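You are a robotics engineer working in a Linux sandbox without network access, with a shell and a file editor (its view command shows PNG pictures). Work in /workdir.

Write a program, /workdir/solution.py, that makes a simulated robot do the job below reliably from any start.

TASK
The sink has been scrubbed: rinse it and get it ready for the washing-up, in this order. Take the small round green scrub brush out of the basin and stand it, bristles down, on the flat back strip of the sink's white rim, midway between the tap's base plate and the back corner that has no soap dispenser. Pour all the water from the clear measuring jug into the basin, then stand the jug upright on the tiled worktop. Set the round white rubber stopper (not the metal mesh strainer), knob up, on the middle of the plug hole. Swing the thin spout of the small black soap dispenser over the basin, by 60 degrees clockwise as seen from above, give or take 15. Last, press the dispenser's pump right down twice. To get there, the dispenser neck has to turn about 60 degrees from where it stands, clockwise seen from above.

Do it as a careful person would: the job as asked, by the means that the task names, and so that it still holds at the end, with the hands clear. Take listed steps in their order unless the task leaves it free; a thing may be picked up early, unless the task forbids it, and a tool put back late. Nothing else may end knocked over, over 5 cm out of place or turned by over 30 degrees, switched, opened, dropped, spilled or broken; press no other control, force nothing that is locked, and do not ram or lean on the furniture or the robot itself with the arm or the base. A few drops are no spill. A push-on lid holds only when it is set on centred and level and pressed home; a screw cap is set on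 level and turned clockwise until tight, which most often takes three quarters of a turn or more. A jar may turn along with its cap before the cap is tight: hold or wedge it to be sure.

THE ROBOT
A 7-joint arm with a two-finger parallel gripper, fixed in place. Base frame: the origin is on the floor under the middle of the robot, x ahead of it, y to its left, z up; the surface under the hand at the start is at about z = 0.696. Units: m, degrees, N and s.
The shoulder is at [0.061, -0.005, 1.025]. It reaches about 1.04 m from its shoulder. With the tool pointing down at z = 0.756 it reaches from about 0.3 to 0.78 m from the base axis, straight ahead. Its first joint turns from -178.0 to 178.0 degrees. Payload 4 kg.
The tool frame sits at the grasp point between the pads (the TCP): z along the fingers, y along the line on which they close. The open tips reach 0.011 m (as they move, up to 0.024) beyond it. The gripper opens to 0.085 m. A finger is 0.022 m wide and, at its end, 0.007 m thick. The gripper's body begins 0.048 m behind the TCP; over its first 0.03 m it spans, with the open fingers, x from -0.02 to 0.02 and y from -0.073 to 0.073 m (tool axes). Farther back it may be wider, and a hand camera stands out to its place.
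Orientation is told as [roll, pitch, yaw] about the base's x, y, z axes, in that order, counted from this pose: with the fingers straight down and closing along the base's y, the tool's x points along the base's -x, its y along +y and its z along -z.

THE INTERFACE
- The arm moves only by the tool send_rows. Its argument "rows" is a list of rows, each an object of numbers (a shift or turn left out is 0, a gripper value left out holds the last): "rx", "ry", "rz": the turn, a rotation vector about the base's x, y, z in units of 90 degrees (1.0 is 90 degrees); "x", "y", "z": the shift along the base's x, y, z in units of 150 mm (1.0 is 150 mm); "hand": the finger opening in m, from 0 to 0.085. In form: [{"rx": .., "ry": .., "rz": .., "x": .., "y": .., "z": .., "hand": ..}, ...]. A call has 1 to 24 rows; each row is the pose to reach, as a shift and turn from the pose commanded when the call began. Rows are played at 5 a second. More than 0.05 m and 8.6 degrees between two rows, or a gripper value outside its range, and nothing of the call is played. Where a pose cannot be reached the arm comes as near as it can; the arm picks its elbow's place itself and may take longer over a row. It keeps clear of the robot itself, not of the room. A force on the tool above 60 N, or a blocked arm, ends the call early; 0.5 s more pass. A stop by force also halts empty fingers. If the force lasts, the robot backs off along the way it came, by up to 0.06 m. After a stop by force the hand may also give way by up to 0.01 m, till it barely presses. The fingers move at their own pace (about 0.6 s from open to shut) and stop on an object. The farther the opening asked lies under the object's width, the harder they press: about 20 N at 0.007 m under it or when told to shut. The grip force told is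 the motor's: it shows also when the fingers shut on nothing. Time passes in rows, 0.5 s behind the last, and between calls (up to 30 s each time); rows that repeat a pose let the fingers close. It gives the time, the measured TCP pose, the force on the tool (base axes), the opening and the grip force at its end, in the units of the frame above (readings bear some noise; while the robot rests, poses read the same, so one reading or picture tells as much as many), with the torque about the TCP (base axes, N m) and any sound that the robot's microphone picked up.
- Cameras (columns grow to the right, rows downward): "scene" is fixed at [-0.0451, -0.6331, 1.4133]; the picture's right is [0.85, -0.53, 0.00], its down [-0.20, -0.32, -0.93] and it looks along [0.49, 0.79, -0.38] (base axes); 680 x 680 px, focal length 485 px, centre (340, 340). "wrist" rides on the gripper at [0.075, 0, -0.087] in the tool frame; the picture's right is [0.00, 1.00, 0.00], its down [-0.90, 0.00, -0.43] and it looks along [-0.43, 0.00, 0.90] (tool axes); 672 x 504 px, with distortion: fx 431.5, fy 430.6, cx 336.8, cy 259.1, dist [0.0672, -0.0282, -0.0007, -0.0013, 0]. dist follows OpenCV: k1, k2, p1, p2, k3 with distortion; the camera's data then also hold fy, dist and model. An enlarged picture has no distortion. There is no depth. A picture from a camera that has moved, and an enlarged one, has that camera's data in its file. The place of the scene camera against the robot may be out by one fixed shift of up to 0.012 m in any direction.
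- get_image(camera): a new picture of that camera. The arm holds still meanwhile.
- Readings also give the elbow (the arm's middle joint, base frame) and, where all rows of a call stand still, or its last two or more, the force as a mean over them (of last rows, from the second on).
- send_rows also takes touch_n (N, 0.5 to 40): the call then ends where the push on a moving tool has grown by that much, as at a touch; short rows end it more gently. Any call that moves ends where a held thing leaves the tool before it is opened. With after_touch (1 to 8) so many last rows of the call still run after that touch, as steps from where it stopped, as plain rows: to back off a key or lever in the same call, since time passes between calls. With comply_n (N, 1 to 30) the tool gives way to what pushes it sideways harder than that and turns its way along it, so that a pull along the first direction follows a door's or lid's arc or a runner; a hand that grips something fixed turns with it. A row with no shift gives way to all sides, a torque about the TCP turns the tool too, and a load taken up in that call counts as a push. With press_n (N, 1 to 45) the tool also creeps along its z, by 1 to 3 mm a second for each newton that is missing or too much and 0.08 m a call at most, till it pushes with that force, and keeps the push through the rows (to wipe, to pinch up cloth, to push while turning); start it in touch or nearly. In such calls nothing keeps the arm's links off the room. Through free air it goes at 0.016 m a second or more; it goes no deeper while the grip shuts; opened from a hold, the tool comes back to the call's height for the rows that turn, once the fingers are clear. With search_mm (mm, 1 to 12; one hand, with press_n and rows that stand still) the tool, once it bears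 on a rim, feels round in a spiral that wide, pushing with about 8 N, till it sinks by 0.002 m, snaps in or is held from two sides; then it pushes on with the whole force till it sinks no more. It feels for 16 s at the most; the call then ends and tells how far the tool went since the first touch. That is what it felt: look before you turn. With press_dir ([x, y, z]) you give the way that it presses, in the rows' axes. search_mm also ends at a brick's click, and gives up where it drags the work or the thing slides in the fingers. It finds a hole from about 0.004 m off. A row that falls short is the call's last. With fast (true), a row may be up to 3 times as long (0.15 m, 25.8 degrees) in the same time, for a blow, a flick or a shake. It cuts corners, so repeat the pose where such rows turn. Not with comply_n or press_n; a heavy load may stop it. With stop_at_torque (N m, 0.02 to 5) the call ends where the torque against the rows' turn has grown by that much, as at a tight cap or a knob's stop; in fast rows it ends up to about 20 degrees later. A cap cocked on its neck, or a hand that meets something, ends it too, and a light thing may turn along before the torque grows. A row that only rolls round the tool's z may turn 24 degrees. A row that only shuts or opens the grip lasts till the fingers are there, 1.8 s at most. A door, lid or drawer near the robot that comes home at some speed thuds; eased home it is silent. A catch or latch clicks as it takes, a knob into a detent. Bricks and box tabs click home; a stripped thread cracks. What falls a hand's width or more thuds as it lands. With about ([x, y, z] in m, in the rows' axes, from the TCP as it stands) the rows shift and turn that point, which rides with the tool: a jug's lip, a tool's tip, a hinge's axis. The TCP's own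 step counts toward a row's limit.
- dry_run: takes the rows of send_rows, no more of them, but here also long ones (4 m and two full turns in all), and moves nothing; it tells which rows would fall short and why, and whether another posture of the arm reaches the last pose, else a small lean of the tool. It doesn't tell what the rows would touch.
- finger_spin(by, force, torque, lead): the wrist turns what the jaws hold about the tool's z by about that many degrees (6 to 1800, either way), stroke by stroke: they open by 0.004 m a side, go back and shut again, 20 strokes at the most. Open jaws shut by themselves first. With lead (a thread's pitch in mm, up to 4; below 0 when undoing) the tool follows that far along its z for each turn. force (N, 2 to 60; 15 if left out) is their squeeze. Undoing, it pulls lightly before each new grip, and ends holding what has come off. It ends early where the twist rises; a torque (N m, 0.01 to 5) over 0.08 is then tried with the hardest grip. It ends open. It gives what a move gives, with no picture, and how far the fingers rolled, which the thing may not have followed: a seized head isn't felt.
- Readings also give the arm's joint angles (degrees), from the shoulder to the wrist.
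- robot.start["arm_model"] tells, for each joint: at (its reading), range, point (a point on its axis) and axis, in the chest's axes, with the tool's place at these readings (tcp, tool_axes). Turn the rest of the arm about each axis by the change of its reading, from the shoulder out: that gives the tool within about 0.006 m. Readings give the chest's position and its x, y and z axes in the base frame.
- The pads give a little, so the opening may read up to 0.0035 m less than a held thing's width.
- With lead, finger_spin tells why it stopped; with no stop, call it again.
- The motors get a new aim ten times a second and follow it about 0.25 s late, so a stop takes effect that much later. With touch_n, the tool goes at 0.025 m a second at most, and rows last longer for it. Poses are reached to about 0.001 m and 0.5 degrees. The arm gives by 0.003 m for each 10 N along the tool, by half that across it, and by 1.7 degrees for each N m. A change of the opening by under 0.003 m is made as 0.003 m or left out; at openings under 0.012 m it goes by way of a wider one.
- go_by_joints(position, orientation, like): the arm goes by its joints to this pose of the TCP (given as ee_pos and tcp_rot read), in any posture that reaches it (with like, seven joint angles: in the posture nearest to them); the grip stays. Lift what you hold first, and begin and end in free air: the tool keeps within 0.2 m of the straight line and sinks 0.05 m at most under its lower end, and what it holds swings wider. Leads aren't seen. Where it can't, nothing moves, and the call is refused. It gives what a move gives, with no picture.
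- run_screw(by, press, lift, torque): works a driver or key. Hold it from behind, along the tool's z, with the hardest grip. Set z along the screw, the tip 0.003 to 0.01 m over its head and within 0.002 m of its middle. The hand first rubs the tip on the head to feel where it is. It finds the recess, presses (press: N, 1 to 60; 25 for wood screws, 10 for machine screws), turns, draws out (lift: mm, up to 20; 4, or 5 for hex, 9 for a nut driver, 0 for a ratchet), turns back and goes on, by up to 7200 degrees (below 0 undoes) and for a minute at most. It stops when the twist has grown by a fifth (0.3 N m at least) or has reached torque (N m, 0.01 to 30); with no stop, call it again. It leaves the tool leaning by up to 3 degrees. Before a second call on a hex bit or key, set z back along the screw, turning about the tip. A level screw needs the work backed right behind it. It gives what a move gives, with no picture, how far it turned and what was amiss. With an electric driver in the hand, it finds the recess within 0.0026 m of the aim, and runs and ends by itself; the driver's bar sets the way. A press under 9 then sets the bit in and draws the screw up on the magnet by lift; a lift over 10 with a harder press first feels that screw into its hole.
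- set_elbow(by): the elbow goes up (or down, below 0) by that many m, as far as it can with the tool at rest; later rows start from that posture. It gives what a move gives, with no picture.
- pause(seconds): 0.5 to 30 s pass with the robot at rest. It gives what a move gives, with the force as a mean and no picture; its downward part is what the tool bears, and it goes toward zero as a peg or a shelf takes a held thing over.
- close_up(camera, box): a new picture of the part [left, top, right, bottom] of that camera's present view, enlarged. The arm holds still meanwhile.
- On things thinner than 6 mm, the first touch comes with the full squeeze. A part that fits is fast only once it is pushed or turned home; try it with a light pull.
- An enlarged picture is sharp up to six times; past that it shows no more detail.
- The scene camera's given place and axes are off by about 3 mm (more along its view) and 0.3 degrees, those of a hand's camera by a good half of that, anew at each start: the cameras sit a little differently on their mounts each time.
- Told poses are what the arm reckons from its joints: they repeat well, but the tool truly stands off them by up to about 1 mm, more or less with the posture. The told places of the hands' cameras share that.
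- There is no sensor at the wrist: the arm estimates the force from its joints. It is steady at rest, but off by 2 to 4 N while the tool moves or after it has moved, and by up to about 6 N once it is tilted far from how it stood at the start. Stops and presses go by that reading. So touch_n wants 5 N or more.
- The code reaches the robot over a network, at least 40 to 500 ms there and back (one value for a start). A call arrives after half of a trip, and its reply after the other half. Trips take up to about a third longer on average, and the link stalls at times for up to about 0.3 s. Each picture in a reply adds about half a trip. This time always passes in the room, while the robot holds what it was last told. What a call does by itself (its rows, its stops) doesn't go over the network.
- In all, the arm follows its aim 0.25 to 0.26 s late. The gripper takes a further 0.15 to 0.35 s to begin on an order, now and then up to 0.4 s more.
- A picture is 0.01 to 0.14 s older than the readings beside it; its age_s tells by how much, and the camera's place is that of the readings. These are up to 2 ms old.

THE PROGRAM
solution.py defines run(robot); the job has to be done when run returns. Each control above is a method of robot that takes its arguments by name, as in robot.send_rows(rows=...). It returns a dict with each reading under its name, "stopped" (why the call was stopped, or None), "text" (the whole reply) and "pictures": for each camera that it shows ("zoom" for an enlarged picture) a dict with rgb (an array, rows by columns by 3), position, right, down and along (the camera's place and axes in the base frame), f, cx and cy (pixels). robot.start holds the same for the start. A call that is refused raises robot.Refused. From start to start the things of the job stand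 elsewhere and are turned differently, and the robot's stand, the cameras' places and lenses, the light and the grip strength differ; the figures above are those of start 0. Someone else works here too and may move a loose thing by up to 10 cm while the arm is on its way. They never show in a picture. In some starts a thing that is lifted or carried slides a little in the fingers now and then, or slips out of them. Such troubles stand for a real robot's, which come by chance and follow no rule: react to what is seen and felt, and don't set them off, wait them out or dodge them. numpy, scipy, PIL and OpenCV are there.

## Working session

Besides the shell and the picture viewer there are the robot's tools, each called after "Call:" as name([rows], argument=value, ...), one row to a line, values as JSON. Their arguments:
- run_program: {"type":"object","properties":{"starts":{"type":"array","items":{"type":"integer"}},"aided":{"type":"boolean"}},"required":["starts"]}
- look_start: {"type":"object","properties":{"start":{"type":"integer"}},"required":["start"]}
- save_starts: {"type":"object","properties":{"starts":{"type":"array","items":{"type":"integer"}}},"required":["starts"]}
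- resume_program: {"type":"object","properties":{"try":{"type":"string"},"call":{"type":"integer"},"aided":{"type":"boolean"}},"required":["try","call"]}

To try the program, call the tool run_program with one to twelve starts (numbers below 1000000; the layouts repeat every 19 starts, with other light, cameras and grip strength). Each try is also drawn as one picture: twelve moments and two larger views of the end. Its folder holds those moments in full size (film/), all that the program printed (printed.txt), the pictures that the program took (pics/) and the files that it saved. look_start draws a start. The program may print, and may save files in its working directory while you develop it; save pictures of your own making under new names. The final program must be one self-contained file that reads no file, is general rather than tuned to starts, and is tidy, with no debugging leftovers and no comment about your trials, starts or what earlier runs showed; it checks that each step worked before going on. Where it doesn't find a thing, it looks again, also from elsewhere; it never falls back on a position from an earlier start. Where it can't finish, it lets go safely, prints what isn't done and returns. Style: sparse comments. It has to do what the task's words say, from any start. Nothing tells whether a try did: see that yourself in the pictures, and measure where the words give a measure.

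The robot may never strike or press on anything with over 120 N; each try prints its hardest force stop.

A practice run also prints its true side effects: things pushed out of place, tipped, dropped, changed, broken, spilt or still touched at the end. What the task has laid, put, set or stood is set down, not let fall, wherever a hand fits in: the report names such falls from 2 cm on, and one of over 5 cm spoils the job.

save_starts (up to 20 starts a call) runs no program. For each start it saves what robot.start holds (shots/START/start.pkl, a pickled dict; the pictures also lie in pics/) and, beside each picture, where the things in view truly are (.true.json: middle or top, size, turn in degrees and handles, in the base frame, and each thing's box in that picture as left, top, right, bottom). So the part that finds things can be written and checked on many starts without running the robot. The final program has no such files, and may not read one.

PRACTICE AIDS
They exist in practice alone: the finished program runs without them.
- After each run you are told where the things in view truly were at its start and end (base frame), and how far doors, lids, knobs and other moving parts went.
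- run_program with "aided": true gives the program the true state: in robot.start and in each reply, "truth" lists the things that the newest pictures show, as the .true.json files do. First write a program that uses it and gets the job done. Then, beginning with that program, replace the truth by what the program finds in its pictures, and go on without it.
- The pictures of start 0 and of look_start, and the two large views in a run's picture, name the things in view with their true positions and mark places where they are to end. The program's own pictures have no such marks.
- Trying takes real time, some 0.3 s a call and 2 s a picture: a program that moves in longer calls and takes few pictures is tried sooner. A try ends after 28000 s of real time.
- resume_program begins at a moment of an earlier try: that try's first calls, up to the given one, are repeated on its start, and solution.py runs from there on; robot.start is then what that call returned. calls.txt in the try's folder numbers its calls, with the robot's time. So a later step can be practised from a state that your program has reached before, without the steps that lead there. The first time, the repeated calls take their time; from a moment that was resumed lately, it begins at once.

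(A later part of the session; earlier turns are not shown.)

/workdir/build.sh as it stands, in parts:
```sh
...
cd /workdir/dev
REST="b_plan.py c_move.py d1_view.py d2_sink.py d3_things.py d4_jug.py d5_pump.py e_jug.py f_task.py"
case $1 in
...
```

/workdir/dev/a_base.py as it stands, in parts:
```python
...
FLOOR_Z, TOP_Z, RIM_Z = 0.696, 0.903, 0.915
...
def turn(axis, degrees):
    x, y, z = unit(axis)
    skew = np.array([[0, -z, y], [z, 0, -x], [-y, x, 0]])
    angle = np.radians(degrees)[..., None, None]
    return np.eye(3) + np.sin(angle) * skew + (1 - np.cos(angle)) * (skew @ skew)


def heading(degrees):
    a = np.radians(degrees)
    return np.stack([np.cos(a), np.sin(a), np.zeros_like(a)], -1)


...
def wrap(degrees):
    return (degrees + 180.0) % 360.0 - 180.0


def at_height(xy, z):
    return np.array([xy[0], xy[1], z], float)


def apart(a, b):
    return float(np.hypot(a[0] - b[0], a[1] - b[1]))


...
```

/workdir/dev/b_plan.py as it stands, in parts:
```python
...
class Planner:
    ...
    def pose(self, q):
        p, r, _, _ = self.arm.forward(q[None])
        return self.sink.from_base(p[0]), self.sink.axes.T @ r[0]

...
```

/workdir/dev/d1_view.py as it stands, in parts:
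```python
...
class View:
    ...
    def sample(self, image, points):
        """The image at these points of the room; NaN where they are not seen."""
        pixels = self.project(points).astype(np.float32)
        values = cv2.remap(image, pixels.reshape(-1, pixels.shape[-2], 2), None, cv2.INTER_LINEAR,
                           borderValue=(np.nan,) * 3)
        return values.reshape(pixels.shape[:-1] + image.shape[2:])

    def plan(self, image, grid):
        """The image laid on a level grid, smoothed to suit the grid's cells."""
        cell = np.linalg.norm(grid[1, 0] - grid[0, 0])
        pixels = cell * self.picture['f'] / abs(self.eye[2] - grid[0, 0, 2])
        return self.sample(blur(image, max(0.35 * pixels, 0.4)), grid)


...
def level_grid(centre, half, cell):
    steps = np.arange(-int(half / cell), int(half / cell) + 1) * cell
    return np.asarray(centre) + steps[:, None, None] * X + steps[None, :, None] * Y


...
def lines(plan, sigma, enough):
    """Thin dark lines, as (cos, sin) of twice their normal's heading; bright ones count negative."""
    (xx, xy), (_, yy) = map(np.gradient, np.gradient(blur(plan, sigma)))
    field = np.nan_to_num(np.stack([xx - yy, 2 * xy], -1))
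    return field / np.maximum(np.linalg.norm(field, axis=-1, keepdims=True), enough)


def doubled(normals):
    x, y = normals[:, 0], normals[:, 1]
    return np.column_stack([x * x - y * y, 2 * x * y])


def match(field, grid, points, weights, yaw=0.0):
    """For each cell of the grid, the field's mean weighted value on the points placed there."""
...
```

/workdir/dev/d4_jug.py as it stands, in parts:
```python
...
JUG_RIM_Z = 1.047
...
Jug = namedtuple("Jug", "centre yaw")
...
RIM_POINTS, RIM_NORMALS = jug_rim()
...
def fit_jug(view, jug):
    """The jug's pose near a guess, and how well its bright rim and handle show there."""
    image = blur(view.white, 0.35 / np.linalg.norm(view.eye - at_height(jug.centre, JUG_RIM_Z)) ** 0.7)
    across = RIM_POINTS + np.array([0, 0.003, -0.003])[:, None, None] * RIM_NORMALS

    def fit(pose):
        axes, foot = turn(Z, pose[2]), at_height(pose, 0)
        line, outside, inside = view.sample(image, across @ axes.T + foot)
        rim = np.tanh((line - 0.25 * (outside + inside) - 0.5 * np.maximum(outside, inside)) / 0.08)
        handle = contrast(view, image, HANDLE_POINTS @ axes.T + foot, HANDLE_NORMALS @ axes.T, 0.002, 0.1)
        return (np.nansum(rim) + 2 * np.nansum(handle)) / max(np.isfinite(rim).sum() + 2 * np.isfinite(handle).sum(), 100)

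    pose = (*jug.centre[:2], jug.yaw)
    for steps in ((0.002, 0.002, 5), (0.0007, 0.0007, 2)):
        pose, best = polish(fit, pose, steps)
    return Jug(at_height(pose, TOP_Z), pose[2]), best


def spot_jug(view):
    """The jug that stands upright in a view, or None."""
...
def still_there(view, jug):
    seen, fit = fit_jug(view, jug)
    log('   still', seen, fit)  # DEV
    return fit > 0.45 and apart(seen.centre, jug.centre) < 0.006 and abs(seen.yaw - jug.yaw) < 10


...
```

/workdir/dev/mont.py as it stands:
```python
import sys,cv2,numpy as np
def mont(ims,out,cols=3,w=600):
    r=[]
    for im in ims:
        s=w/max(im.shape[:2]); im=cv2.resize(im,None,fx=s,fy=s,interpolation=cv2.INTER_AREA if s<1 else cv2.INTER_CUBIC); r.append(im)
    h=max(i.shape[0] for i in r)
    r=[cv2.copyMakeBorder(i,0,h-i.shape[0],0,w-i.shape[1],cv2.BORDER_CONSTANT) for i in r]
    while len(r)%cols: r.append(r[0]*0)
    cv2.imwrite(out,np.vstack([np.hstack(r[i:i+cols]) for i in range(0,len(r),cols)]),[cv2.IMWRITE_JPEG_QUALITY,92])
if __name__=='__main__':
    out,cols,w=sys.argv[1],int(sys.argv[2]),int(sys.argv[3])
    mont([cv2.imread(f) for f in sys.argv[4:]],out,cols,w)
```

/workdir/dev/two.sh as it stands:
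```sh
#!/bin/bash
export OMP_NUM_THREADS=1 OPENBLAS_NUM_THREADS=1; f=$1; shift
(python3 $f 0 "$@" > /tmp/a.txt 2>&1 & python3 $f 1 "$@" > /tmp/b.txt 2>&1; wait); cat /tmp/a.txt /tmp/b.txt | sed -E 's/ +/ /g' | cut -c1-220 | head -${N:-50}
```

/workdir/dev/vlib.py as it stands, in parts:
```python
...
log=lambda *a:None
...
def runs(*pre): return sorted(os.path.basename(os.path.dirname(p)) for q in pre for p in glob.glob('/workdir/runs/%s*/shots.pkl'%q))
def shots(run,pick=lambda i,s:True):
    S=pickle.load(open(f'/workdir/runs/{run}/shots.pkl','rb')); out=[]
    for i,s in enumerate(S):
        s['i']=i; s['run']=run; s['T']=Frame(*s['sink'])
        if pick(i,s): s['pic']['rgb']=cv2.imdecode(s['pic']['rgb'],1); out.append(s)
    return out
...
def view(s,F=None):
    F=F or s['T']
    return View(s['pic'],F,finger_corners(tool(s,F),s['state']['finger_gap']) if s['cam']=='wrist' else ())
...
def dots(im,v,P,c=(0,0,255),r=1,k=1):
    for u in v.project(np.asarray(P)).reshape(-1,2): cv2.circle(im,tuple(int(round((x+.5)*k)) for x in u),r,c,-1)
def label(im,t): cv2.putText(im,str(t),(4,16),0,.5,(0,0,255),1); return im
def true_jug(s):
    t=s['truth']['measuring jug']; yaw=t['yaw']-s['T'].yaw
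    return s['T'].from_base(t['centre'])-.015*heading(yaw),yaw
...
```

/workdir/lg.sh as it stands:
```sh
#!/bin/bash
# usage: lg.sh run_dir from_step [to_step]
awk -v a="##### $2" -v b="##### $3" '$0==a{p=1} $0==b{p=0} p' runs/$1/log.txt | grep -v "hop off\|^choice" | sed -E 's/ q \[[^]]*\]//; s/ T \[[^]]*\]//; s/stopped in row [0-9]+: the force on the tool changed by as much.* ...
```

```bash
cd /workdir && sed -i "s/out.append(str(re.findall(r'side=(\\\\S+), lean=(\\\\S+),',l))+str(re.findall(r'cost=np.float64\\\\((\\\\d\\\\.\\\\d)',l)))/out.append('plan' if 'side=' in l else 'noplan')/; s/\[-300:\]/[-300:][:60]/" dev/summ.py; python3 dev/summ.py 014 | cut -c1-330; for s in 202 204 206; do W=130 ./lg.sh 014_start$s rinse | grep "still\|^ jug" | head -8; done
```

```text
014_start200 grip 38 MOVED brush (0.124, -0.109, 0.723)->(0.1, -0.02, 0.723) at 4 t-0 plan t3 t3 p13.9/16.9 p14.0/25.6 p13.7/16.1 p13.8/24.8 tilts j1 j1 j105 All steps are done.|
014_start201 grip 30 t-0 plan t1 t3 p13.8/13.3 p13.9/19.9 p13.8/13.3 p13.9/20.6 tilts j0 j1 j104 All steps are done.|
014_start202 grip 25 MOVED brush (0.124, -0.089, 0.723)->(0.048, -0.094, 0.723) at 4 MOVED brush (0.048, -0.094, 0.723)->(0.047, -0.084, 0.723) at 5 t4 noplan shift noplan shift noplan shift noplan shift noplan shift noplan shift noplan shift noplan shift noplan shift noplan shift noplan shift noplan shift tilts  Stopped: the ju
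014_start203 grip 34 t-1 plan t2 t4 p13.5/13.4 p13.7/20.8 p13.5/12.4 p13.6/19.8 tilts j0 j1 j105 All steps are done.|
014_start204 grip 21 t-1 noplan shift noplan shift noplan shift noplan shift noplan shift noplan shift noplan shift noplan shift noplan shift noplan shift noplan shift noplan shift tilts  Stopped: the jug could not be emptied and stood on the workt
014_start205 grip 35 t-0 plan t3 [set_stopper: stopped in row 1: the held thing left the tool; the commanded pose is now the measured one] t4 t4 p13.8/18.4 p13.9/26.9 p13.7/17.9 p13.8/26.5 tilts j0 j1 j104 All steps are done.|
014_start206 grip 30 t-0 plan plan plan plan plan plan plan plan plan plan plan plan [rinse: [out of reach, approached as far as the arm can: row 3 (row 3: joint 6 at its end (1 is at the shoulder); sho] tilts  Stopped: the jug could not be emptied and stood on the workt
014_start207 grip 28 t0 plan t4 t3 p13.2/13.3 p13.4/19.8 p13.1/11.6 p13.3/18.3 tilts j0 j1 j105 All steps are done.|
014_start208 grip 31 t0 noplan shift t17 t17 MOVED jug (-0.246, 0.601, 0.975)->(-0.273, 0.527, 0.975) at 12 plan plan t3 t7 t6 p13.6/15. p13.7/23. p13.6/14.3 p13.7/23. tilts j0 j1 j104 All steps are done.|
014_start209 grip 20 MOVED brush (0.116, -0.1, 0.723)->(0.134, -0.088, 0.725) at 4 t-2 noplan shift t5 t5 MOVED jug (-0.286, 0.635, 0.975)->(-0.273, 0.515, 0.975) at 13 plan t2 t3 p13.5/16.3 p13.6/25.1 p13.4/16.6 p13.5/25.4 tilts b5 j0 j1 j105 All steps are done.|
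014_start210 grip 43 t-1 noplan shift t7 t7 MOVED jug (-0.276, 0.633, 0.975)->(-0.265, 0.517, 0.975) at 12 plan plan t8 t7 t4 t4 p13.7/17.4 p13.8/25.7 p13.9/16.6 p14.0/25.3 tilts j1 j0 j106 All steps are done.|
014_start211 grip 33 t1 noplan shift t4 MOVED jug (-0.271, 0.505, 0.975)->(-0.275, 0.518, 0.975) at 12 plan t2 t4 p13.6/15.6 p13.7/23.3 p13.6/15.4 p13.8/23.1 tilts j0 j1 j104 All steps are done.|
 jug Jug(centre=([-0.2871, 0.5214, 0.903 ]), yaw=(-3.386685725559577)) 0.7145345655538268
 jug Jug(centre=([-0.2872, 0.5205, 0.903 ]), yaw=(-2.9216896988773158)) 0.7587208505404197
 still Jug(centre=([-0.2887, 0.5201, 0.903 ]), yaw=(-3.323100178005648)) 0.3501832091692582
 jug Jug(centre=([-0.2871, 0.5214, 0.903 ]), yaw=(-3.393489806792264)) 0.7201117822679423
 jug Jug(centre=([-0.2874, 0.5205, 0.903 ]), yaw=(-3.188026876470378)) 0.7275529635154595
 still Jug(centre=([-0.2882, 0.5216, 0.903 ]), yaw=(-4.357659552721955)) 0.337438490784284
 jug Jug(centre=([-0.2869, 0.5214, 0.903 ]), yaw=(-3.2814797537328144)) 0.6726286290055614
 jug Jug(centre=([-0.2873, 0.5205, 0.903 ]), yaw=(-3.020978735520681)) 0.7270864712989936
 jug Jug(centre=([-0.2828, 0.6972, 0.903 ]), yaw=(243.96123604777907)) 0.9308738061937235
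 jug Jug(centre=([-0.2828, 0.6957, 0.903 ]), yaw=(244.1016639977839)) 0.796756550417108
 still Jug(centre=([-0.2861, 0.6955, 0.903 ]), yaw=(252.5109129746669)) 0.12592187523841858
 jug Jug(centre=([-0.283 , 0.6973, 0.903 ]), yaw=(243.8507857145494)) 0.9281620090290651
 jug Jug(centre=([-0.2824, 0.6957, 0.903 ]), yaw=(244.15091017951082)) 0.8173394284005893
 still Jug(centre=([-0.2795, 0.6961, 0.903 ]), yaw=(239.8665282182124)) 0.14162421553102258
 jug Jug(centre=([-0.2829, 0.6973, 0.903 ]), yaw=(243.746257984707)) 0.9173632476289394
 jug Jug(centre=([-0.2827, 0.6955, 0.903 ]), yaw=(244.07068625920365)) 0.839784072617353
 jug Jug(centre=([-0.2653, 0.5621, 0.903 ]), yaw=(277.19728283464116)) 0.7950067035222458
 jug Jug(centre=([-0.2658, 0.561 , 0.903 ]), yaw=(276.69124965614606)) 0.6582752809686175
 still Jug(centre=([-0.2644, 0.5598, 0.903 ]), yaw=(279.0792058279119)) 0.34941699981689456
 jug Jug(centre=([-0.2656, 0.5612, 0.903 ]), yaw=(277.1879678904743)) 0.6930019572629766
 jug Jug(centre=([-0.2658, 0.5609, 0.903 ]), yaw=(276.88217676969884)) 0.6311022871631687
 still Jug(centre=([-0.2646, 0.5601, 0.903 ]), yaw=(278.9871935229972)) 0.3588560123254757
 jug Jug(centre=([-0.2654, 0.5611, 0.903 ]), yaw=(277.30547144644873)) 0.6925660472805217
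 jug Jug(centre=([-0.2655, 0.5611, 0.903 ]), yaw=(276.8372835622791)) 0.662770287465241
```

```bash
cd /workdir && cat dev/shots.py dev/vlib.py; cat dev/d1_view.py; for s in 202 204 206; do grep -B1 "  still" runs/014_start$s/log.txt | grep -m1 "^shot" | cut -c1-10; done
```

```text
import pickle,cv2,numpy as np,sys
from mont import mont
def load_shots(run):
    S=pickle.load(open(f'/workdir/runs/{run}/shots.pkl','rb'))
    for s in S: s['pic']['rgb']=cv2.imdecode(s['pic']['rgb'],1)
    return S
if __name__=='__main__':
    S=load_shots(sys.argv[1]); idx=[int(a) for a in sys.argv[5:]]
    ims=[]
    for i in idx:
        im=S[i]['pic']['rgb'][:,:,::-1].copy(); cv2.putText(im,str(i),(5,25),0,.8,(0,0,255),2); ims.append(im)
    mont(ims,sys.argv[2],int(sys.argv[3]),int(sys.argv[4]))
import sys,time,glob,os,pickle
log=lambda *a:None
for f in ('a_base','d1_view','d2_sink','d3_things','d4_jug','d5_pump'):
    if os.path.exists(f+'.py'): exec(open(f+'.py').read())
from mont import mont
np.set_printoptions(precision=4, suppress=True, linewidth=170)
DOWN=np.diag([-1.0,1.0,-1.0])
def runs(*pre): return sorted(os.path.basename(os.path.dirname(p)) for q in pre for p in glob.glob('/workdir/runs/%s*/shots.pkl'%q))
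def shots(run,pick=lambda i,s:True):
    S=pickle.load(open(f'/workdir/runs/{run}/shots.pkl','rb')); out=[]
    for i,s in enumerate(S):
        s['i']=i; s['run']=run; s['T']=Frame(*s['sink'])
        if pick(i,s): s['pic']['rgb']=cv2.imdecode(s['pic']['rgb'],1); out.append(s)
    return out
def tool(s,F=None):
    F=F or s['T']; st=s['state']
    return F.from_base(st['ee_pos']),F.axes.T@Rotation.from_euler('xyz',st['tcp_rot'],degrees=True).as_matrix()@DOWN
def view(s,F=None):
    F=F or s['T']
    return View(s['pic'],F,finger_corners(tool(s,F),s['state']['finger_gap']) if s['cam']=='wrist' else ())
def show(a): return np.nan_to_num(a).clip(0,255).astype(np.uint8)[:,:,::-1].copy()
def dots(im,v,P,c=(0,0,255),r=1,k=1):
    for u in v.project(np.asarray(P)).reshape(-1,2): cv2.circle(im,tuple(int(round((x+.5)*k)) for x in u),r,c,-1)
def label(im,t): cv2.putText(im,str(t),(4,16),0,.5,(0,0,255),1); return im
def true_jug(s):
    t=s['truth']['measuring jug']; yaw=t['yaw']-s['T'].yaw
    return s['T'].from_base(t['centre'])-.015*heading(yaw),yaw
def standing(i,s): return s['tag']=='rinse' and s['cam']=='wrist' and s['state']['finger_gap']>.07 and 'measuring jug' in s['seen'] and s['truth']['measuring jug']['tilt']<1


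# ---------------------------------------------------------------- pictures

class View:
    """A picture whose camera is placed in a given frame; the fingers are masked out."""

    def __init__(self, picture, frame, fingers=()):
        self.picture = picture
        self.eye = frame.from_base(picture['position'])
        self.axes = np.array([picture[key] for key in ('right', 'down', 'along')]) @ frame.axes
        self.rgb = picture['rgb'].astype(np.float32)
        for corners in fingers:
            cv2.fillConvexPoly(self.rgb, cv2.convexHull(self.project(corners).astype(np.int32)), (np.nan,) * 3)
        self.white = np.log(self.rgb.min(2) + 8)
        self.light = np.log(self.rgb.mean(2) + 8)

    def project(self, points):
        local = (points - self.eye) @ self.axes.T
        x, y = np.moveaxis(np.clip(local[..., :2] / np.maximum(local[..., 2:], 1e-3), -1.2, 1.2), -1, 0)
        k1, k2, p1, p2, k3 = self.picture.get('dist', np.zeros(5))
        square = x * x + y * y
        gain = 1 + square * (k1 + square * (k2 + square * k3)) + 2 * (p1 * y + p2 * x)
        return np.stack([self.picture['cx'] - 0.5 + self.picture['f'] * (gain * x + p2 * square),
                         self.picture['cy'] - 0.5 + self.picture.get('fy', self.picture['f']) * (gain * y + p1 * square)], -1)

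    def under(self, pixel, z):
        """Where the line of sight through a pixel meets a height."""
        camera = np.array([[self.picture['f'], 0, self.picture['cx']], [0, self.picture['f'], self.picture['cy']], [0, 0, 1]])
        x, y = cv2.undistortPoints(np.array([[pixel]], float), camera, self.picture.get('dist')).ravel()
        sight = np.array([x, y, 1]) @ self.axes
        return self.eye + sight * (z - self.eye[2]) / min(sight[2], -0.2)

    def sample(self, image, points):
        """The image at these points of the room; NaN where they are not seen."""
        pixels = self.project(points).astype(np.float32)
        values = cv2.remap(image, pixels.reshape(-1, pixels.shape[-2], 2), None, cv2.INTER_LINEAR,
                           borderValue=(np.nan,) * 3)
        return values.reshape(pixels.shape[:-1] + image.shape[2:])

    def plan(self, image, grid):
        """The image laid on a level grid, smoothed to suit the grid's cells."""
        cell = np.linalg.norm(grid[1, 0] - grid[0, 0])
        pixels = cell * self.picture['f'] / abs(self.eye[2] - grid[0, 0, 2])
        return self.sample(blur(image, max(0.35 * pixels, 0.4)), grid)


def blur(image, sigma):
    return cv2.GaussianBlur(image, (2 * int(2 * sigma + 1) + 1,) * 2, sigma)


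def level_grid(centre, half, cell):
    steps = np.arange(-int(half / cell), int(half / cell) + 1) * cell
    return np.asarray(centre) + steps[:, None, None] * X + steps[None, :, None] * Y


def slopes(plan, sigma, enough):
    """The gradient per cell, with strong edges counting no more than clear ones."""
    field = np.nan_to_num(np.stack(np.gradient(blur(plan, sigma)), -1))
    return field / np.maximum(np.linalg.norm(field, axis=-1, keepdims=True), enough)


def lines(plan, sigma, enough):
    """Thin dark lines, as (cos, sin) of twice their normal's heading; bright ones count negative."""
    (xx, xy), (_, yy) = map(np.gradient, np.gradient(blur(plan, sigma)))
    field = np.nan_to_num(np.stack([xx - yy, 2 * xy], -1))
    return field / np.maximum(np.linalg.norm(field, axis=-1, keepdims=True), enough)


def doubled(normals):
    x, y = normals[:, 0], normals[:, 1]
    return np.column_stack([x * x - y * y, 2 * x * y])


def match(field, grid, points, weights, yaw=0.0):
    """For each cell of the grid, the field's mean weighted value on the points placed there."""
    cells = np.round((points @ turn(Z, yaw).T)[:, :2] / np.linalg.norm(grid[1, 0] - grid[0, 0])).astype(int)
    half = np.abs(cells).max()
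    kernel = np.zeros((2 * half + 1, 2 * half + 1, field.shape[2]))
    np.add.at(kernel, tuple((cells + half).T), weights / len(points))
    return sum(cv2.filter2D(field[..., i], -1, kernel[..., i], borderType=cv2.BORDER_CONSTANT)
               for i in range(field.shape[2]))


def peak(score, grid):
    cell = np.unravel_index(np.argmax(score), score.shape)
    return score[cell], grid[cell]


def polish(score, start, steps):
    """Climbs to the nearby maximum of a score; returns the place and the score there."""
    start, steps = np.asarray(start, float), np.asarray(steps, float)
    simplex = np.vstack([np.zeros(len(start)), np.eye(len(start))]) - 0.3
    found = optimize.minimize(lambda v: -score(start + v * steps), simplex[0], method='Nelder-Mead',
                              options=dict(initial_simplex=simplex, xatol=0.03, fatol=1e-3, maxfev=300))
    return start + found.x * steps, -found.fun


def contrast(view, image, points, normals, width, enough):
    """How much brighter the image is on the side that the normals point to, from -1 to 1."""
    near, far = view.sample(image, points + np.array([1, -1])[:, None, None] * width * normals)
    return np.tanh((near - far) / enough)


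def rounded_box(box, radius, z, step):
    """Points round a box with rounded corners, and their outward normals."""
    x0, x1, y0, y1 = np.array(box) + np.array([1, -1, 1, -1]) * radius
    corners = np.array([(x1, y1, z), (x0, y1, z), (x0, y0, z), (x1, y0, z)])
    points, normals = [], []
    for i, corner in enumerate(corners):
        arc = heading(np.linspace(0, 90, int(1.6 * radius / step) + 1, endpoint=False) + 90 * i)
        side = np.linspace(corner, corners[(i + 1) % 4], int(apart(corner, corners[(i + 1) % 4]) / step), endpoint=False)
        out = np.tile(heading(90.0 * i + 90), (len(side), 1))
        points += [corner + radius * arc, side + radius * out]
        normals += [arc, out]
    return np.vstack(points), np.vstack(normals)


def finger_corners(pose, gap):
    """For each finger, the corners of a box round it."""
    box = np.array([(x, gap / 2 + y, z) for x in (-0.014, 0.014)
                    for y, z in ((-0.002, 0.026 - 0.15 * gap), (0.011, 0.026 - 0.15 * gap), (-0.016, -0.05), (0.05, -0.05))])
    return [pose[0] + (box * (1, side, 1)) @ pose[1].T for side in (1, -1)]


def overlap(view, mask, parts):
    """How well the outlines of convex parts (sets of points) cover a mask that is NaN where unseen: 0 to 1."""
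    drawn = np.zeros(mask.shape, np.uint8)
    for part in parts:
        cv2.fillConvexPoly(drawn, cv2.convexHull((16 * view.project(part)).astype(np.int32)), 255, cv2.LINE_AA, 4)
    left, top, width, height = cv2.boundingRect(drawn)
    box = np.s_[max(top - height // 2, 0):top + 3 * height // 2 + 1, max(left - width // 2, 0):left + 3 * width // 2 + 1]
    drawn, mask = drawn[box] / np.float32(255), mask[box]
    return np.nansum(np.minimum(drawn, mask)) / (np.nansum(np.maximum(drawn, mask)) + 1)


def lathed(profile):
    """Points on the body that a profile of (radius, height) makes when spun about z."""
    return np.vstack([radius * heading(np.arange(0, 360, 12)) + height * Z for radius, height in profile])
shot 11 wr
shot 10 wr
shot 10 wr
```

```bash
cd /workdir/dev && python3 - <<'E'
from vlib import *
ims=[]
for r,i in (('014_start202',11),('014_start204',10),('014_start206',10),('014_start200',11)):
    s=shots(r,lambda k,s:k==i)[0]; v=view(s); im=s['pic']['rgb'][:,:,::-1].copy()
    c,y=true_jug(s)
    dots(im,v,RIM_POINTS[::4]@turn(Z,y).T+at_height(c,0)); ims.append(label(im,r))
    print(r,v.eye-at_height(c,JUG_RIM_Z))
mont(ims,'/tmp/m.png',2,672)
E
```

```text
014_start202 [ 0.0879 -0.0033  0.1699]
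014_start204 [-0.0351 -0.1218  0.1216]
014_start206 [ 0.08   -0.0775  0.1614]
014_start200 [-0.0353 -0.1066  0.1589]
```

View /tmp/m.png

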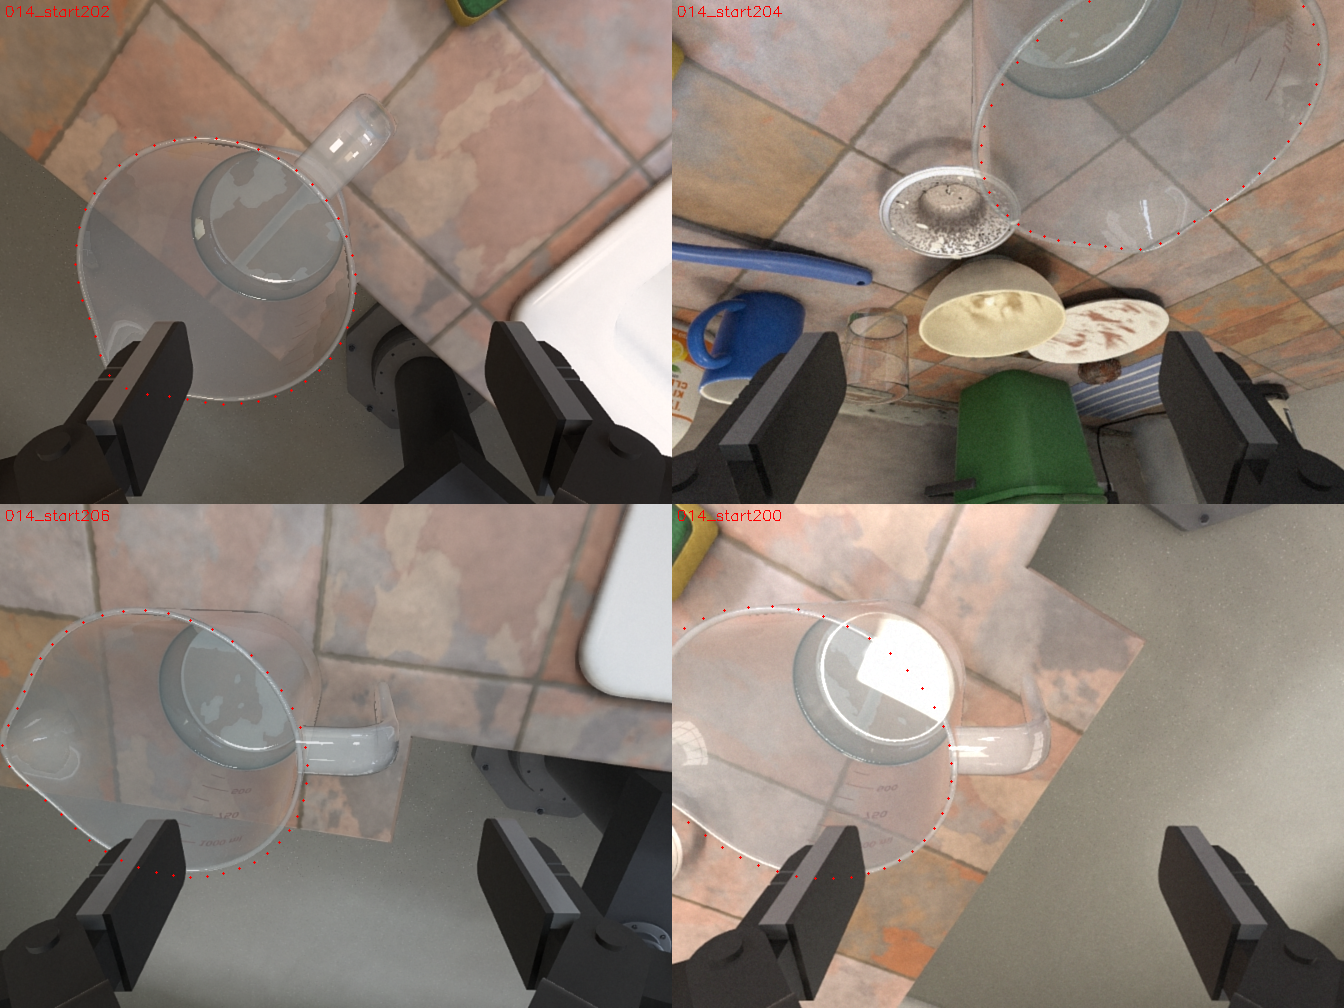

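```bash
cd /workdir/dev && cat > v12.py <<'E'
from vlib import *
import re
half=int(sys.argv[1])
def scores(v,c,yaw,sigma,enough,cell):
    grid = level_grid(at_height(c, JUG_RIM_Z), 0.16, cell)
    field = -lines(v.plan(v.white, grid), sigma, enough)
    m=match(field, grid, RIM_POINTS, doubled(RIM_NORMALS @ turn(Z, yaw).T), yaw)
    near=np.linalg.norm(grid[...,:2]-c[:2],axis=2)<.007
    return m[near].max(),m[~near].max()
P=[(1.0,.012,.00125),(1.0,.005,.00125),(1.0,.002,.00125),(1.4,.003,.001)]
res=[]
for r in runs('012','013','014')[half::2]:
    L=open('/workdir/runs/%s/log.txt'%r).read().split('\n')
    idx=[int(a.split()[1]) for a,b in zip(L,L[1:]) if b.startswith('   still')][:4]
    for s in shots(r,lambda i,s:i in idx):
        v=view(s); c,y=true_jug(s)
        res.append(([scores(v,c,y,*p) for p in P],r,s['i']))
A=np.array([x[0] for x in res])
for k,p in enumerate(P):
    d=A[:,k,0]/A[:,k,1]; o=np.argsort(d)[:4]
    print(p,len(d),'median ratio %.2f'%np.median(d),[(res[i][1][-3:],res[i][2],'%.2f/%.2f'%tuple(A[i,k])) for i in o])
E
./two.sh v12.py; cd ..; grep -h "^   jug" runs/01[234]*/log.txt | awk '{print $NF}' | sort -n | head -40 | cut -c1-4 | tr '\n' ' '; grep -h "^   water" runs/01[234]*/log.txt | awk '{printf "%.3f/%.2f ", $2,$3}' | tr ' ' '\n' | sort -u | tr '\n' ' '
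```

```text
(1.0, 0.012, 0.00125) 30 median ratio 2.07 [('207', 11, '0.28/0.23'), ('211', 15, '0.28/0.20'), ('201', 11, '0.34/0.22'), ('t49', 12, '0.32/0.20')]
(1.0, 0.005, 0.00125) 30 median ratio 1.76 [('207', 11, '0.28/0.26'), ('211', 15, '0.29/0.22'), ('201', 11, '0.34/0.25'), ('t41', 10, '0.42/0.31')]
(1.0, 0.002, 0.00125) 30 median ratio 1.65 [('207', 11, '0.29/0.28'), ('211', 15, '0.28/0.25'), ('203', 11, '0.33/0.27'), ('209', 16, '0.35/0.28')]
(1.4, 0.003, 0.001) 30 median ratio 1.76 [('207', 11, '0.30/0.27'), ('203', 11, '0.35/0.24'), ('201', 11, '0.36/0.24'), ('t49', 12, '0.34/0.23')]
(1.0, 0.012, 0.00125) 36 median ratio 1.71 [('206', 19, '0.18/0.20'), ('202', 17, '0.23/0.25'), ('206', 16, '0.19/0.20'), ('202', 11, '0.23/0.25')]
(1.0, 0.005, 0.00125) 36 median ratio 1.54 [('206', 16, '0.19/0.24'), ('206', 13, '0.18/0.22'), ('206', 19, '0.19/0.23'), ('202', 17, '0.23/0.27')]
(1.0, 0.002, 0.00125) 36 median ratio 1.46 [('206', 13, '0.18/0.27'), ('206', 16, '0.19/0.28'), ('206', 19, '0.19/0.27'), ('206', 10, '0.19/0.27')]
(1.4, 0.003, 0.001) 36 median ratio 1.57 [('206', 19, '0.18/0.26'), ('202', 17, '0.20/0.28'), ('206', 13, '0.18/0.24'), ('202', 20, '0.21/0.27')]
0.62 0.63 0.64 0.64 0.64 0.64 0.65 0.65 0.66 0.67 0.67 0.67 0.67 0.67 0.68 0.68 0.68 0.68 0.68 0.69 0.69 0.69 0.69 0.69 0.69 0.70 0.70 0.70 0.70 0.71 0.71 0.71 0.71 0.71 0.71 0.72 0.72 0.72 0.72 0.72 0.004/0.60 0.004/0.70 0.004/0.71 0.004/0.72 0.004/0.73 0.004/0.75 0.004/0.76 0.004/0.77 0.004/0.80 0.004/0.84 0.004/0.86 0.004/0.87 0.006/0.69 0.006/0.81 0.042/0.86 0.042/0.87 0.042/0.89 0.042/0.90 0.042/0.93 0.042/0.94 0.042/0.95 0.042/0.96 0.044/0.87 0.044/0.90 0.044/0.92 0.044/0.93 0.044/0.94 0.044/0.95 0.044/0.96 0.044/0.97 0.044/0.98 0.046/0.83 0.046/0.86 0.046/0.87 0.046/0.91 0.046/0.92 0.046/0.94 0.046/0.97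 0.046/0.98 
```

```bash
cd /workdir/dev && python3 - <<'E'
from vlib import *
ims=[]
for r,i in (('014_start202',11),('014_start204',10),('014_start206',10),('014_start200',11),('014_start207',11),('014_start206',9),('014_start204',9)):
    s=shots(r,lambda k,s:k==i)[0]; v=view(s)
    c,y=true_jug(s)
    off=np.linspace(-.008,.008,65)
    pts=(RIM_POINTS+off[:,None,None]*RIM_NORMALS)@turn(Z,y).T+at_height(c,0)
    a=v.sample(v.white,pts); a=a-np.nanmedian(a,0)
    im=cv2.resize(np.nan_to_num(128+a*500).clip(0,255).astype(np.uint8),(1080,130)); im=cv2.cvtColor(im,8); im[65,::6]=(0,0,255)
    ims.append(label(im,r+' %d'%i))
cv2.imwrite('/tmp/m.png',np.vstack(ims))
E
```

```text
<stdin>:8: RuntimeWarning: All-NaN slice encountered
```

View /tmp/m.png

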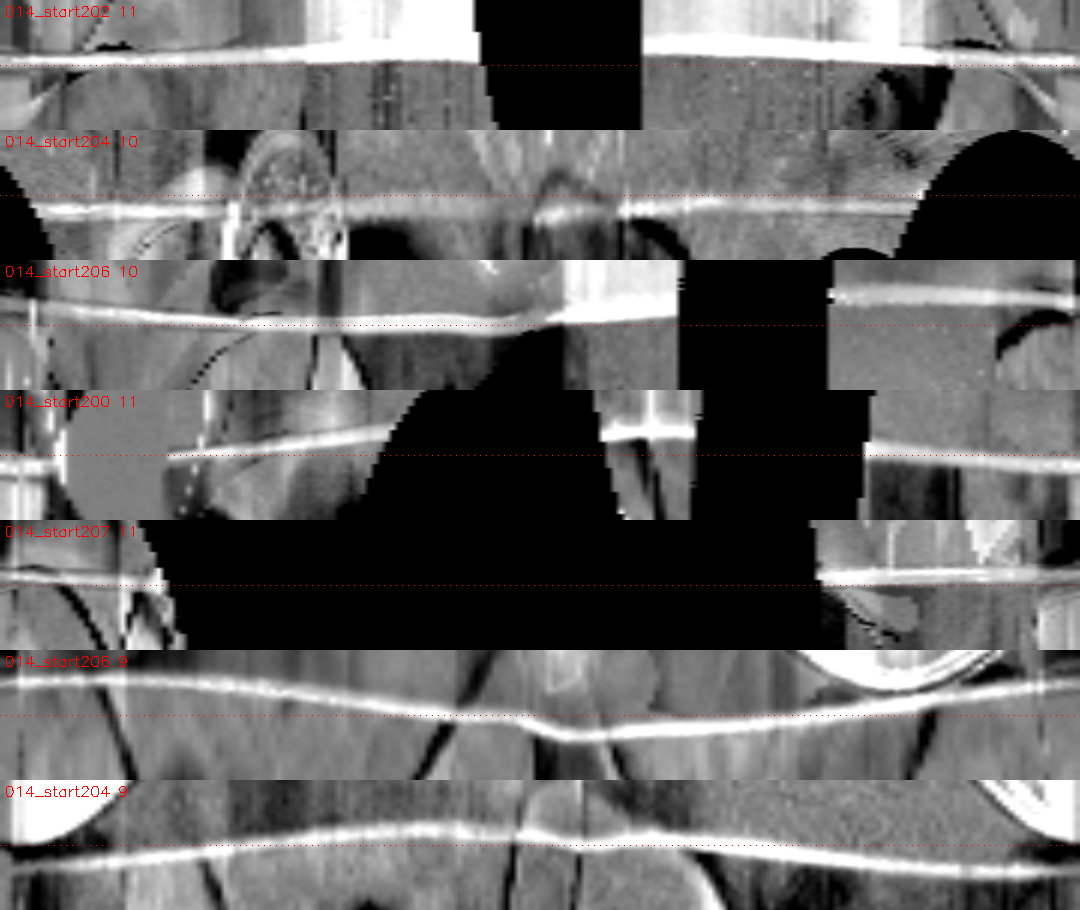

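```bash
cd /workdir/dev && python3 - <<'E'
s=open('d4_jug.py').read()
s=s.replace('''    """The jug's pose near a guess, and how well its bright rim and handle show there."""
''','''    """The jug's pose near a guess, and how well its bright rim and handle show there.

    The size is left a little free, for the camera may sit off along its view.
    """
''')
s=s.replace('''        axes, foot = turn(Z, pose[2]), at_height(pose, 0)
''','''        size = 1 + np.clip(pose[3], -0.05, 0.05)
        axes, foot = turn(Z, pose[2]) * (size, size, 1), at_height(pose, 0)
''')
s=s.replace('''    pose = (*jug.centre[:2], jug.yaw)
    for steps in ((0.002, 0.002, 5), (0.0007, 0.0007, 2)):
''','''    pose = (*jug.centre[:2], jug.yaw, 0.0)
    for steps in ((0.002, 0.002, 5, 0.015), (0.001, 0.001, 2, 0.015)):
''')
s=s.replace('''    seen, fit = fit_jug(view, jug)
    log('   still\'''','''    guesses = [Jug(jug.centre + 0.0025 * aside, jug.yaw) for aside in (0 * X, X, -X, Y, -Y)]
    seen, fit = max((fit_jug(view, guess) for guess in guesses), key=lambda found: found[1])
    log('   still\'''')
open('d4_jug.py','w').write(s)
E
cat > v12.py <<'E'
from vlib import *
half=int(sys.argv[1]); rng=np.random.default_rng(0)
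G=[];B=[];F=[]
got=[]
import vlib; vlib.log=lambda *a: got.append(a)
for r in runs('012','013','014')[half::2]:
    L=open('/workdir/runs/%s/log.txt'%r).read().split('\n')
    idx=[int(a.split()[1]) for a,b in zip(L,L[1:]) if b.startswith('   still')][:4]
    far=[int(a.split()[1]) for a,b in zip(L,L[1:]) if b.startswith('   jug')][:2]
    for s in shots(r,lambda i,s:i in idx+far):
        v=view(s); c,y=true_jug(s); c=at_height(c,TOP_Z)
        if s['i'] in far:
            j=spot_jug(v); F.append((round(got[-1][2],2),round(1000*apart(j.centre,c),1),round(wrap(j.yaw-y),1),r[-3:])); continue
        still_there(v,Jug(c+rng.normal(size=3)*(.0015,.0015,0),y)); _,j,f=got[-1]
        G.append((round(f,2),round(1000*apart(j.centre,c),1),round(wrap(j.yaw-y),1),r[-3:],s['i']))
        for k in range(4):
            still_there(v,Jug(c+heading(rng.uniform(0,360))*rng.uniform(.015,.1),y)); B.append(round(got[-1][2],2))
f=lambda L:[tuple(float(x) if not isinstance(x,str) else x for x in t) for t in L]
print('good',f(sorted(G)[:6])); print('worst place',f(sorted(G,key=lambda g:-g[1])[:3]),f(sorted(G,key=lambda g:-abs(g[2]))[:3])); print('bad',np.sort(B)[-6:])
print('far',f(sorted(F)[:4]),f(sorted(F,key=lambda g:-g[1])[:3]))
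E
time ./two.sh v12.py
```

```text
good [(0.47, 3.8, 3.3, '209', 11.0), (0.74, 0.8, 0.4, '211', 15.0), (0.81, 0.2, -0.9, '211', 14.0), (0.86, 1.3, 0.5, '211', 11.0), (0.87, 1.0, 1.3, '211', 10.0), (0.88, 1.6, -0.7, '207', 10.0)]
worst place [(0.47, 3.8, 3.3, '209', 11.0), (0.98, 3.7, 1.4, 't41', 11.0), (0.98, 3.3, 1.4, 't41', 10.0)] [(0.47, 3.8, 3.3, '209', 11.0), (0.94, 0.8, -2.3, '205', 11.0), (0.92, 0.8, -1.8, 't31', 15.0)]
bad [0.24 0.25 0.26 0.28 0.28 0.32]
far [(0.81, 0.9, 0.3, '203'), (0.83, 0.5, -0.5, '201'), (0.84, 2.1, -0.4, 't49'), (0.86, 0.9, -0.7, 't28')] [(0.88, 2.7, 0.2, 't41'), (0.89, 2.7, 0.4, '209'), (0.94, 2.6, -0.0, 't35')]
good [(0.43, 5.4, -2.1, '206', 10.0), (0.57, 0.2, -29.9, '204', 16.0), (0.76, 0.2, 1.0, '204', 13.0), (0.76, 0.3, 1.3, '204', 19.0), (0.77, 0.3, 1.2, '204', 10.0), (0.87, 2.4, 0.2, '200', 11.0)]
worst place [(0.43, 5.4, -2.1, '206', 10.0), (0.93, 4.8, -0.5, 't33', 15.0), (0.93, 3.3, -0.0, 't33', 14.0)] [(0.57, 0.2, -29.9, '204', 16.0), (0.43, 5.4, -2.1, '206', 10.0), (0.76, 0.3, 1.3, '204', 19.0)]
bad [0.33 0.33 0.36 0.36 0.37 0.49]
far [(0.82, 1.6, 0.1, 't23'), (0.83, 3.2, 0.1, '208'), (0.85, 2.2, 0.2, 't42'), (0.87, 1.2, 0.4, 't23')] [(0.94, 3.9, 0.3, '206'), (0.94, 3.3, -0.2, '206'), (0.91, 3.3, -0.4, '208')]
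real	1m28.689s
user	2m50.756s
sys	0m0.655s
```

```bash
cd /workdir/dev && python3 - <<'E'
s=open('d4_jug.py').read()
s=s.replace('''    pose = (*jug.centre[:2], jug.yaw, 0.0)
    for steps in ((0.002, 0.002, 5, 0.015), (0.001, 0.001, 2, 0.015)):
''','''    near = np.linspace(-0.004, 0.004, 7)
    pose = max(product(jug.centre[0] + near, jug.centre[1] + near, [jug.yaw], 7.5 * near), key=fit)
    for steps in ((0.001, 0.001, 5, 0.01), (0.0007, 0.0007, 2, 0.01)):
''')
s=s.replace('''    guesses = [Jug(jug.centre + 0.0025 * aside, jug.yaw) for aside in (0 * X, X, -X, Y, -Y)]
    seen, fit = max((fit_jug(view, guess) for guess in guesses), key=lambda found: found[1])
''','''    seen, fit = fit_jug(view, jug)
''')
s=s.replace("return fit > 0.45 and apart(seen.centre, jug.centre) < 0.006 and abs(seen.yaw - jug.yaw) < 10","return fit > 0.55 and apart(seen.centre, jug.centre) < 0.007")
open('d4_jug.py','w').write(s)
E
time ./two.sh v12.py; cd ..; python3 - <<'E'
import glob,re
B=[];S=[]
for d in sorted(glob.glob('runs/01[234]*')):
    tag=''
    for l in open(d+'/log.txt'):
        if l.startswith('#####'): tag=l.split()[1]
        if l.startswith('shot'): n=l.split()[1]
        if l.startswith('   fits') and tag in('stand_brush','set_stopper'):
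            v=[float(x) for x in re.findall(r'\((-?\d\.\d+), arr',l)]
            (B if tag=='stand_brush' else S).append((max(v,default=0),sorted(v)[-2] if len(v)>1 else 0,d[-3:],n))
print(sorted(B)[:10]); print(sorted(S)[:10]); print(sorted(S,key=lambda s:-s[1])[:3])
E
grep -h "^sink change\|^   hole" runs/01[234]*/log.txt | awk '{print $1,substr($NF,1,4)}' | sort | uniq | tr '\n' ' '; grep -h "^miss" runs/014*/log.txt | tr -s ' ' | tr '\n' ' '
```

```text
good [(0.74, 0.4, 0.6, '211', 15.0), (0.81, 0.1, -0.5, '211', 14.0), (0.86, 1.4, 0.5, '211', 11.0), (0.87, 1.0, 1.4, '211', 10.0), (0.88, 1.6, -0.7, '207', 10.0), (0.89, 1.0, -0.8, '207', 11.0)]
worst place [(0.98, 3.6, 1.4, 't41', 11.0), (0.98, 3.3, 1.4, 't41', 10.0), (0.93, 3.3, -0.9, 't28', 11.0)] [(0.94, 0.8, -2.4, '205', 11.0), (0.92, 0.8, -1.7, 't31', 15.0), (0.98, 3.3, 1.4, 't41', 10.0)]
bad [0.22 0.24 0.24 0.24 0.26 0.27]
far [(0.81, 1.0, 0.5, '203'), (0.83, 0.4, -0.5, '201'), (0.84, 2.0, -0.4, 't49'), (0.86, 0.9, -0.7, 't28')] [(0.89, 2.8, 0.4, '209'), (0.88, 2.7, 0.2, 't41'), (0.94, 2.6, -0.1, 't35')]
good [(0.76, 0.2, 1.0, '204', 13.0), (0.76, 0.2, 1.4, '204', 16.0), (0.76, 0.4, 0.9, '204', 19.0), (0.77, 0.3, 1.2, '204', 10.0), (0.87, 2.4, 0.2, '200', 11.0), (0.88, 1.1, -0.1, 't29', 10.0)]
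worst place [(0.93, 4.8, -0.5, 't33', 15.0), (0.93, 3.3, 0.0, 't33', 14.0), (0.93, 2.7, -0.7, '210', 14.0)] [(0.76, 0.2, 1.4, '204', 16.0), (0.77, 0.3, 1.2, '204', 10.0), (0.93, 2.2, -1.2, '208', 15.0)]
bad [0.21 0.22 0.24 0.31 0.32 0.37]
far [(0.82, 1.5, 0.1, 't23'), (0.83, 3.2, 0.1, '208'), (0.85, 2.2, 0.3, 't42'), (0.87, 1.1, 0.5, 't23')] [(0.94, 3.8, 0.2, '206'), (0.94, 3.4, -0.2, '206'), (0.91, 3.3, -0.4, '208')]
[(0.86, 0, '202', '6'), (0.87, 0, '202', '5'), (0.87, 0.0, '206', '5'), (0.87, 0, '210', '5'), (0.88, 0.0, '204', '5'), (0.88, 0, '208', '7'), (0.88, 0, 't31', '5'), (0.88, 0.04, '204', '4'), (0.89, 0, '200', '4'), (0.89, 0.0, '200', '6')]
[(0.63, 0, '208', '27'), (0.65, 0, '200', '20'), (0.68, 0, '203', '19'), (0.69, 0, '210', '26'), (0.7, 0, 't28', '23'), (0.71, 0, 't35', '20'), (0.75, 0, 't41', '19'), (0.75, 0, 't49', '20'), (0.77, 0, 't31', '23'), (0.79, 0, '201', '19')]
[(0.83, 0.26, '208', '26'), (0.92, 0, 't41', '17'), (0.9, 0, 't41', '18')]
hole 0.99 sink 0.58 sink 0.68 sink 0.70 sink 0.71 sink 0.72 sink 0.73 sink 0.75 sink 0.76 sink 0.77 sink 0.78 sink 0.79 miss [0.0008 0.0011 0. ] miss [0.0012 0.0006 0. ] miss [ 0.0038 -0.0014 0. ] miss [ 0.0036 -0.0024 0. ] miss [-0.0004 0.0013 0. ] miss [0.0001 0.001 0. ] miss [-0.0002 -0.0003 0. ] miss [-0.0001 -0.0007 0. ] miss [ 0.0012 -0.0006 0. ] miss [ 0.0012 -0.0001 0. ] miss [ 0.0048 -0.0008 0. ] miss [ 0.0047 -0.0006 0. ] miss [0.0005 0.0014 0. ] miss [0.0011 0.0007 0. ] miss [ 0.0016 -0.0015 0. ] miss [ 0.0017 -0.0022 0. ] miss [-0.0001 0.0021 0. ] miss [0.0003 0.0022 0. ] 
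real	1m20.297s
user	2m32.795s
sys	0m0.503s
```

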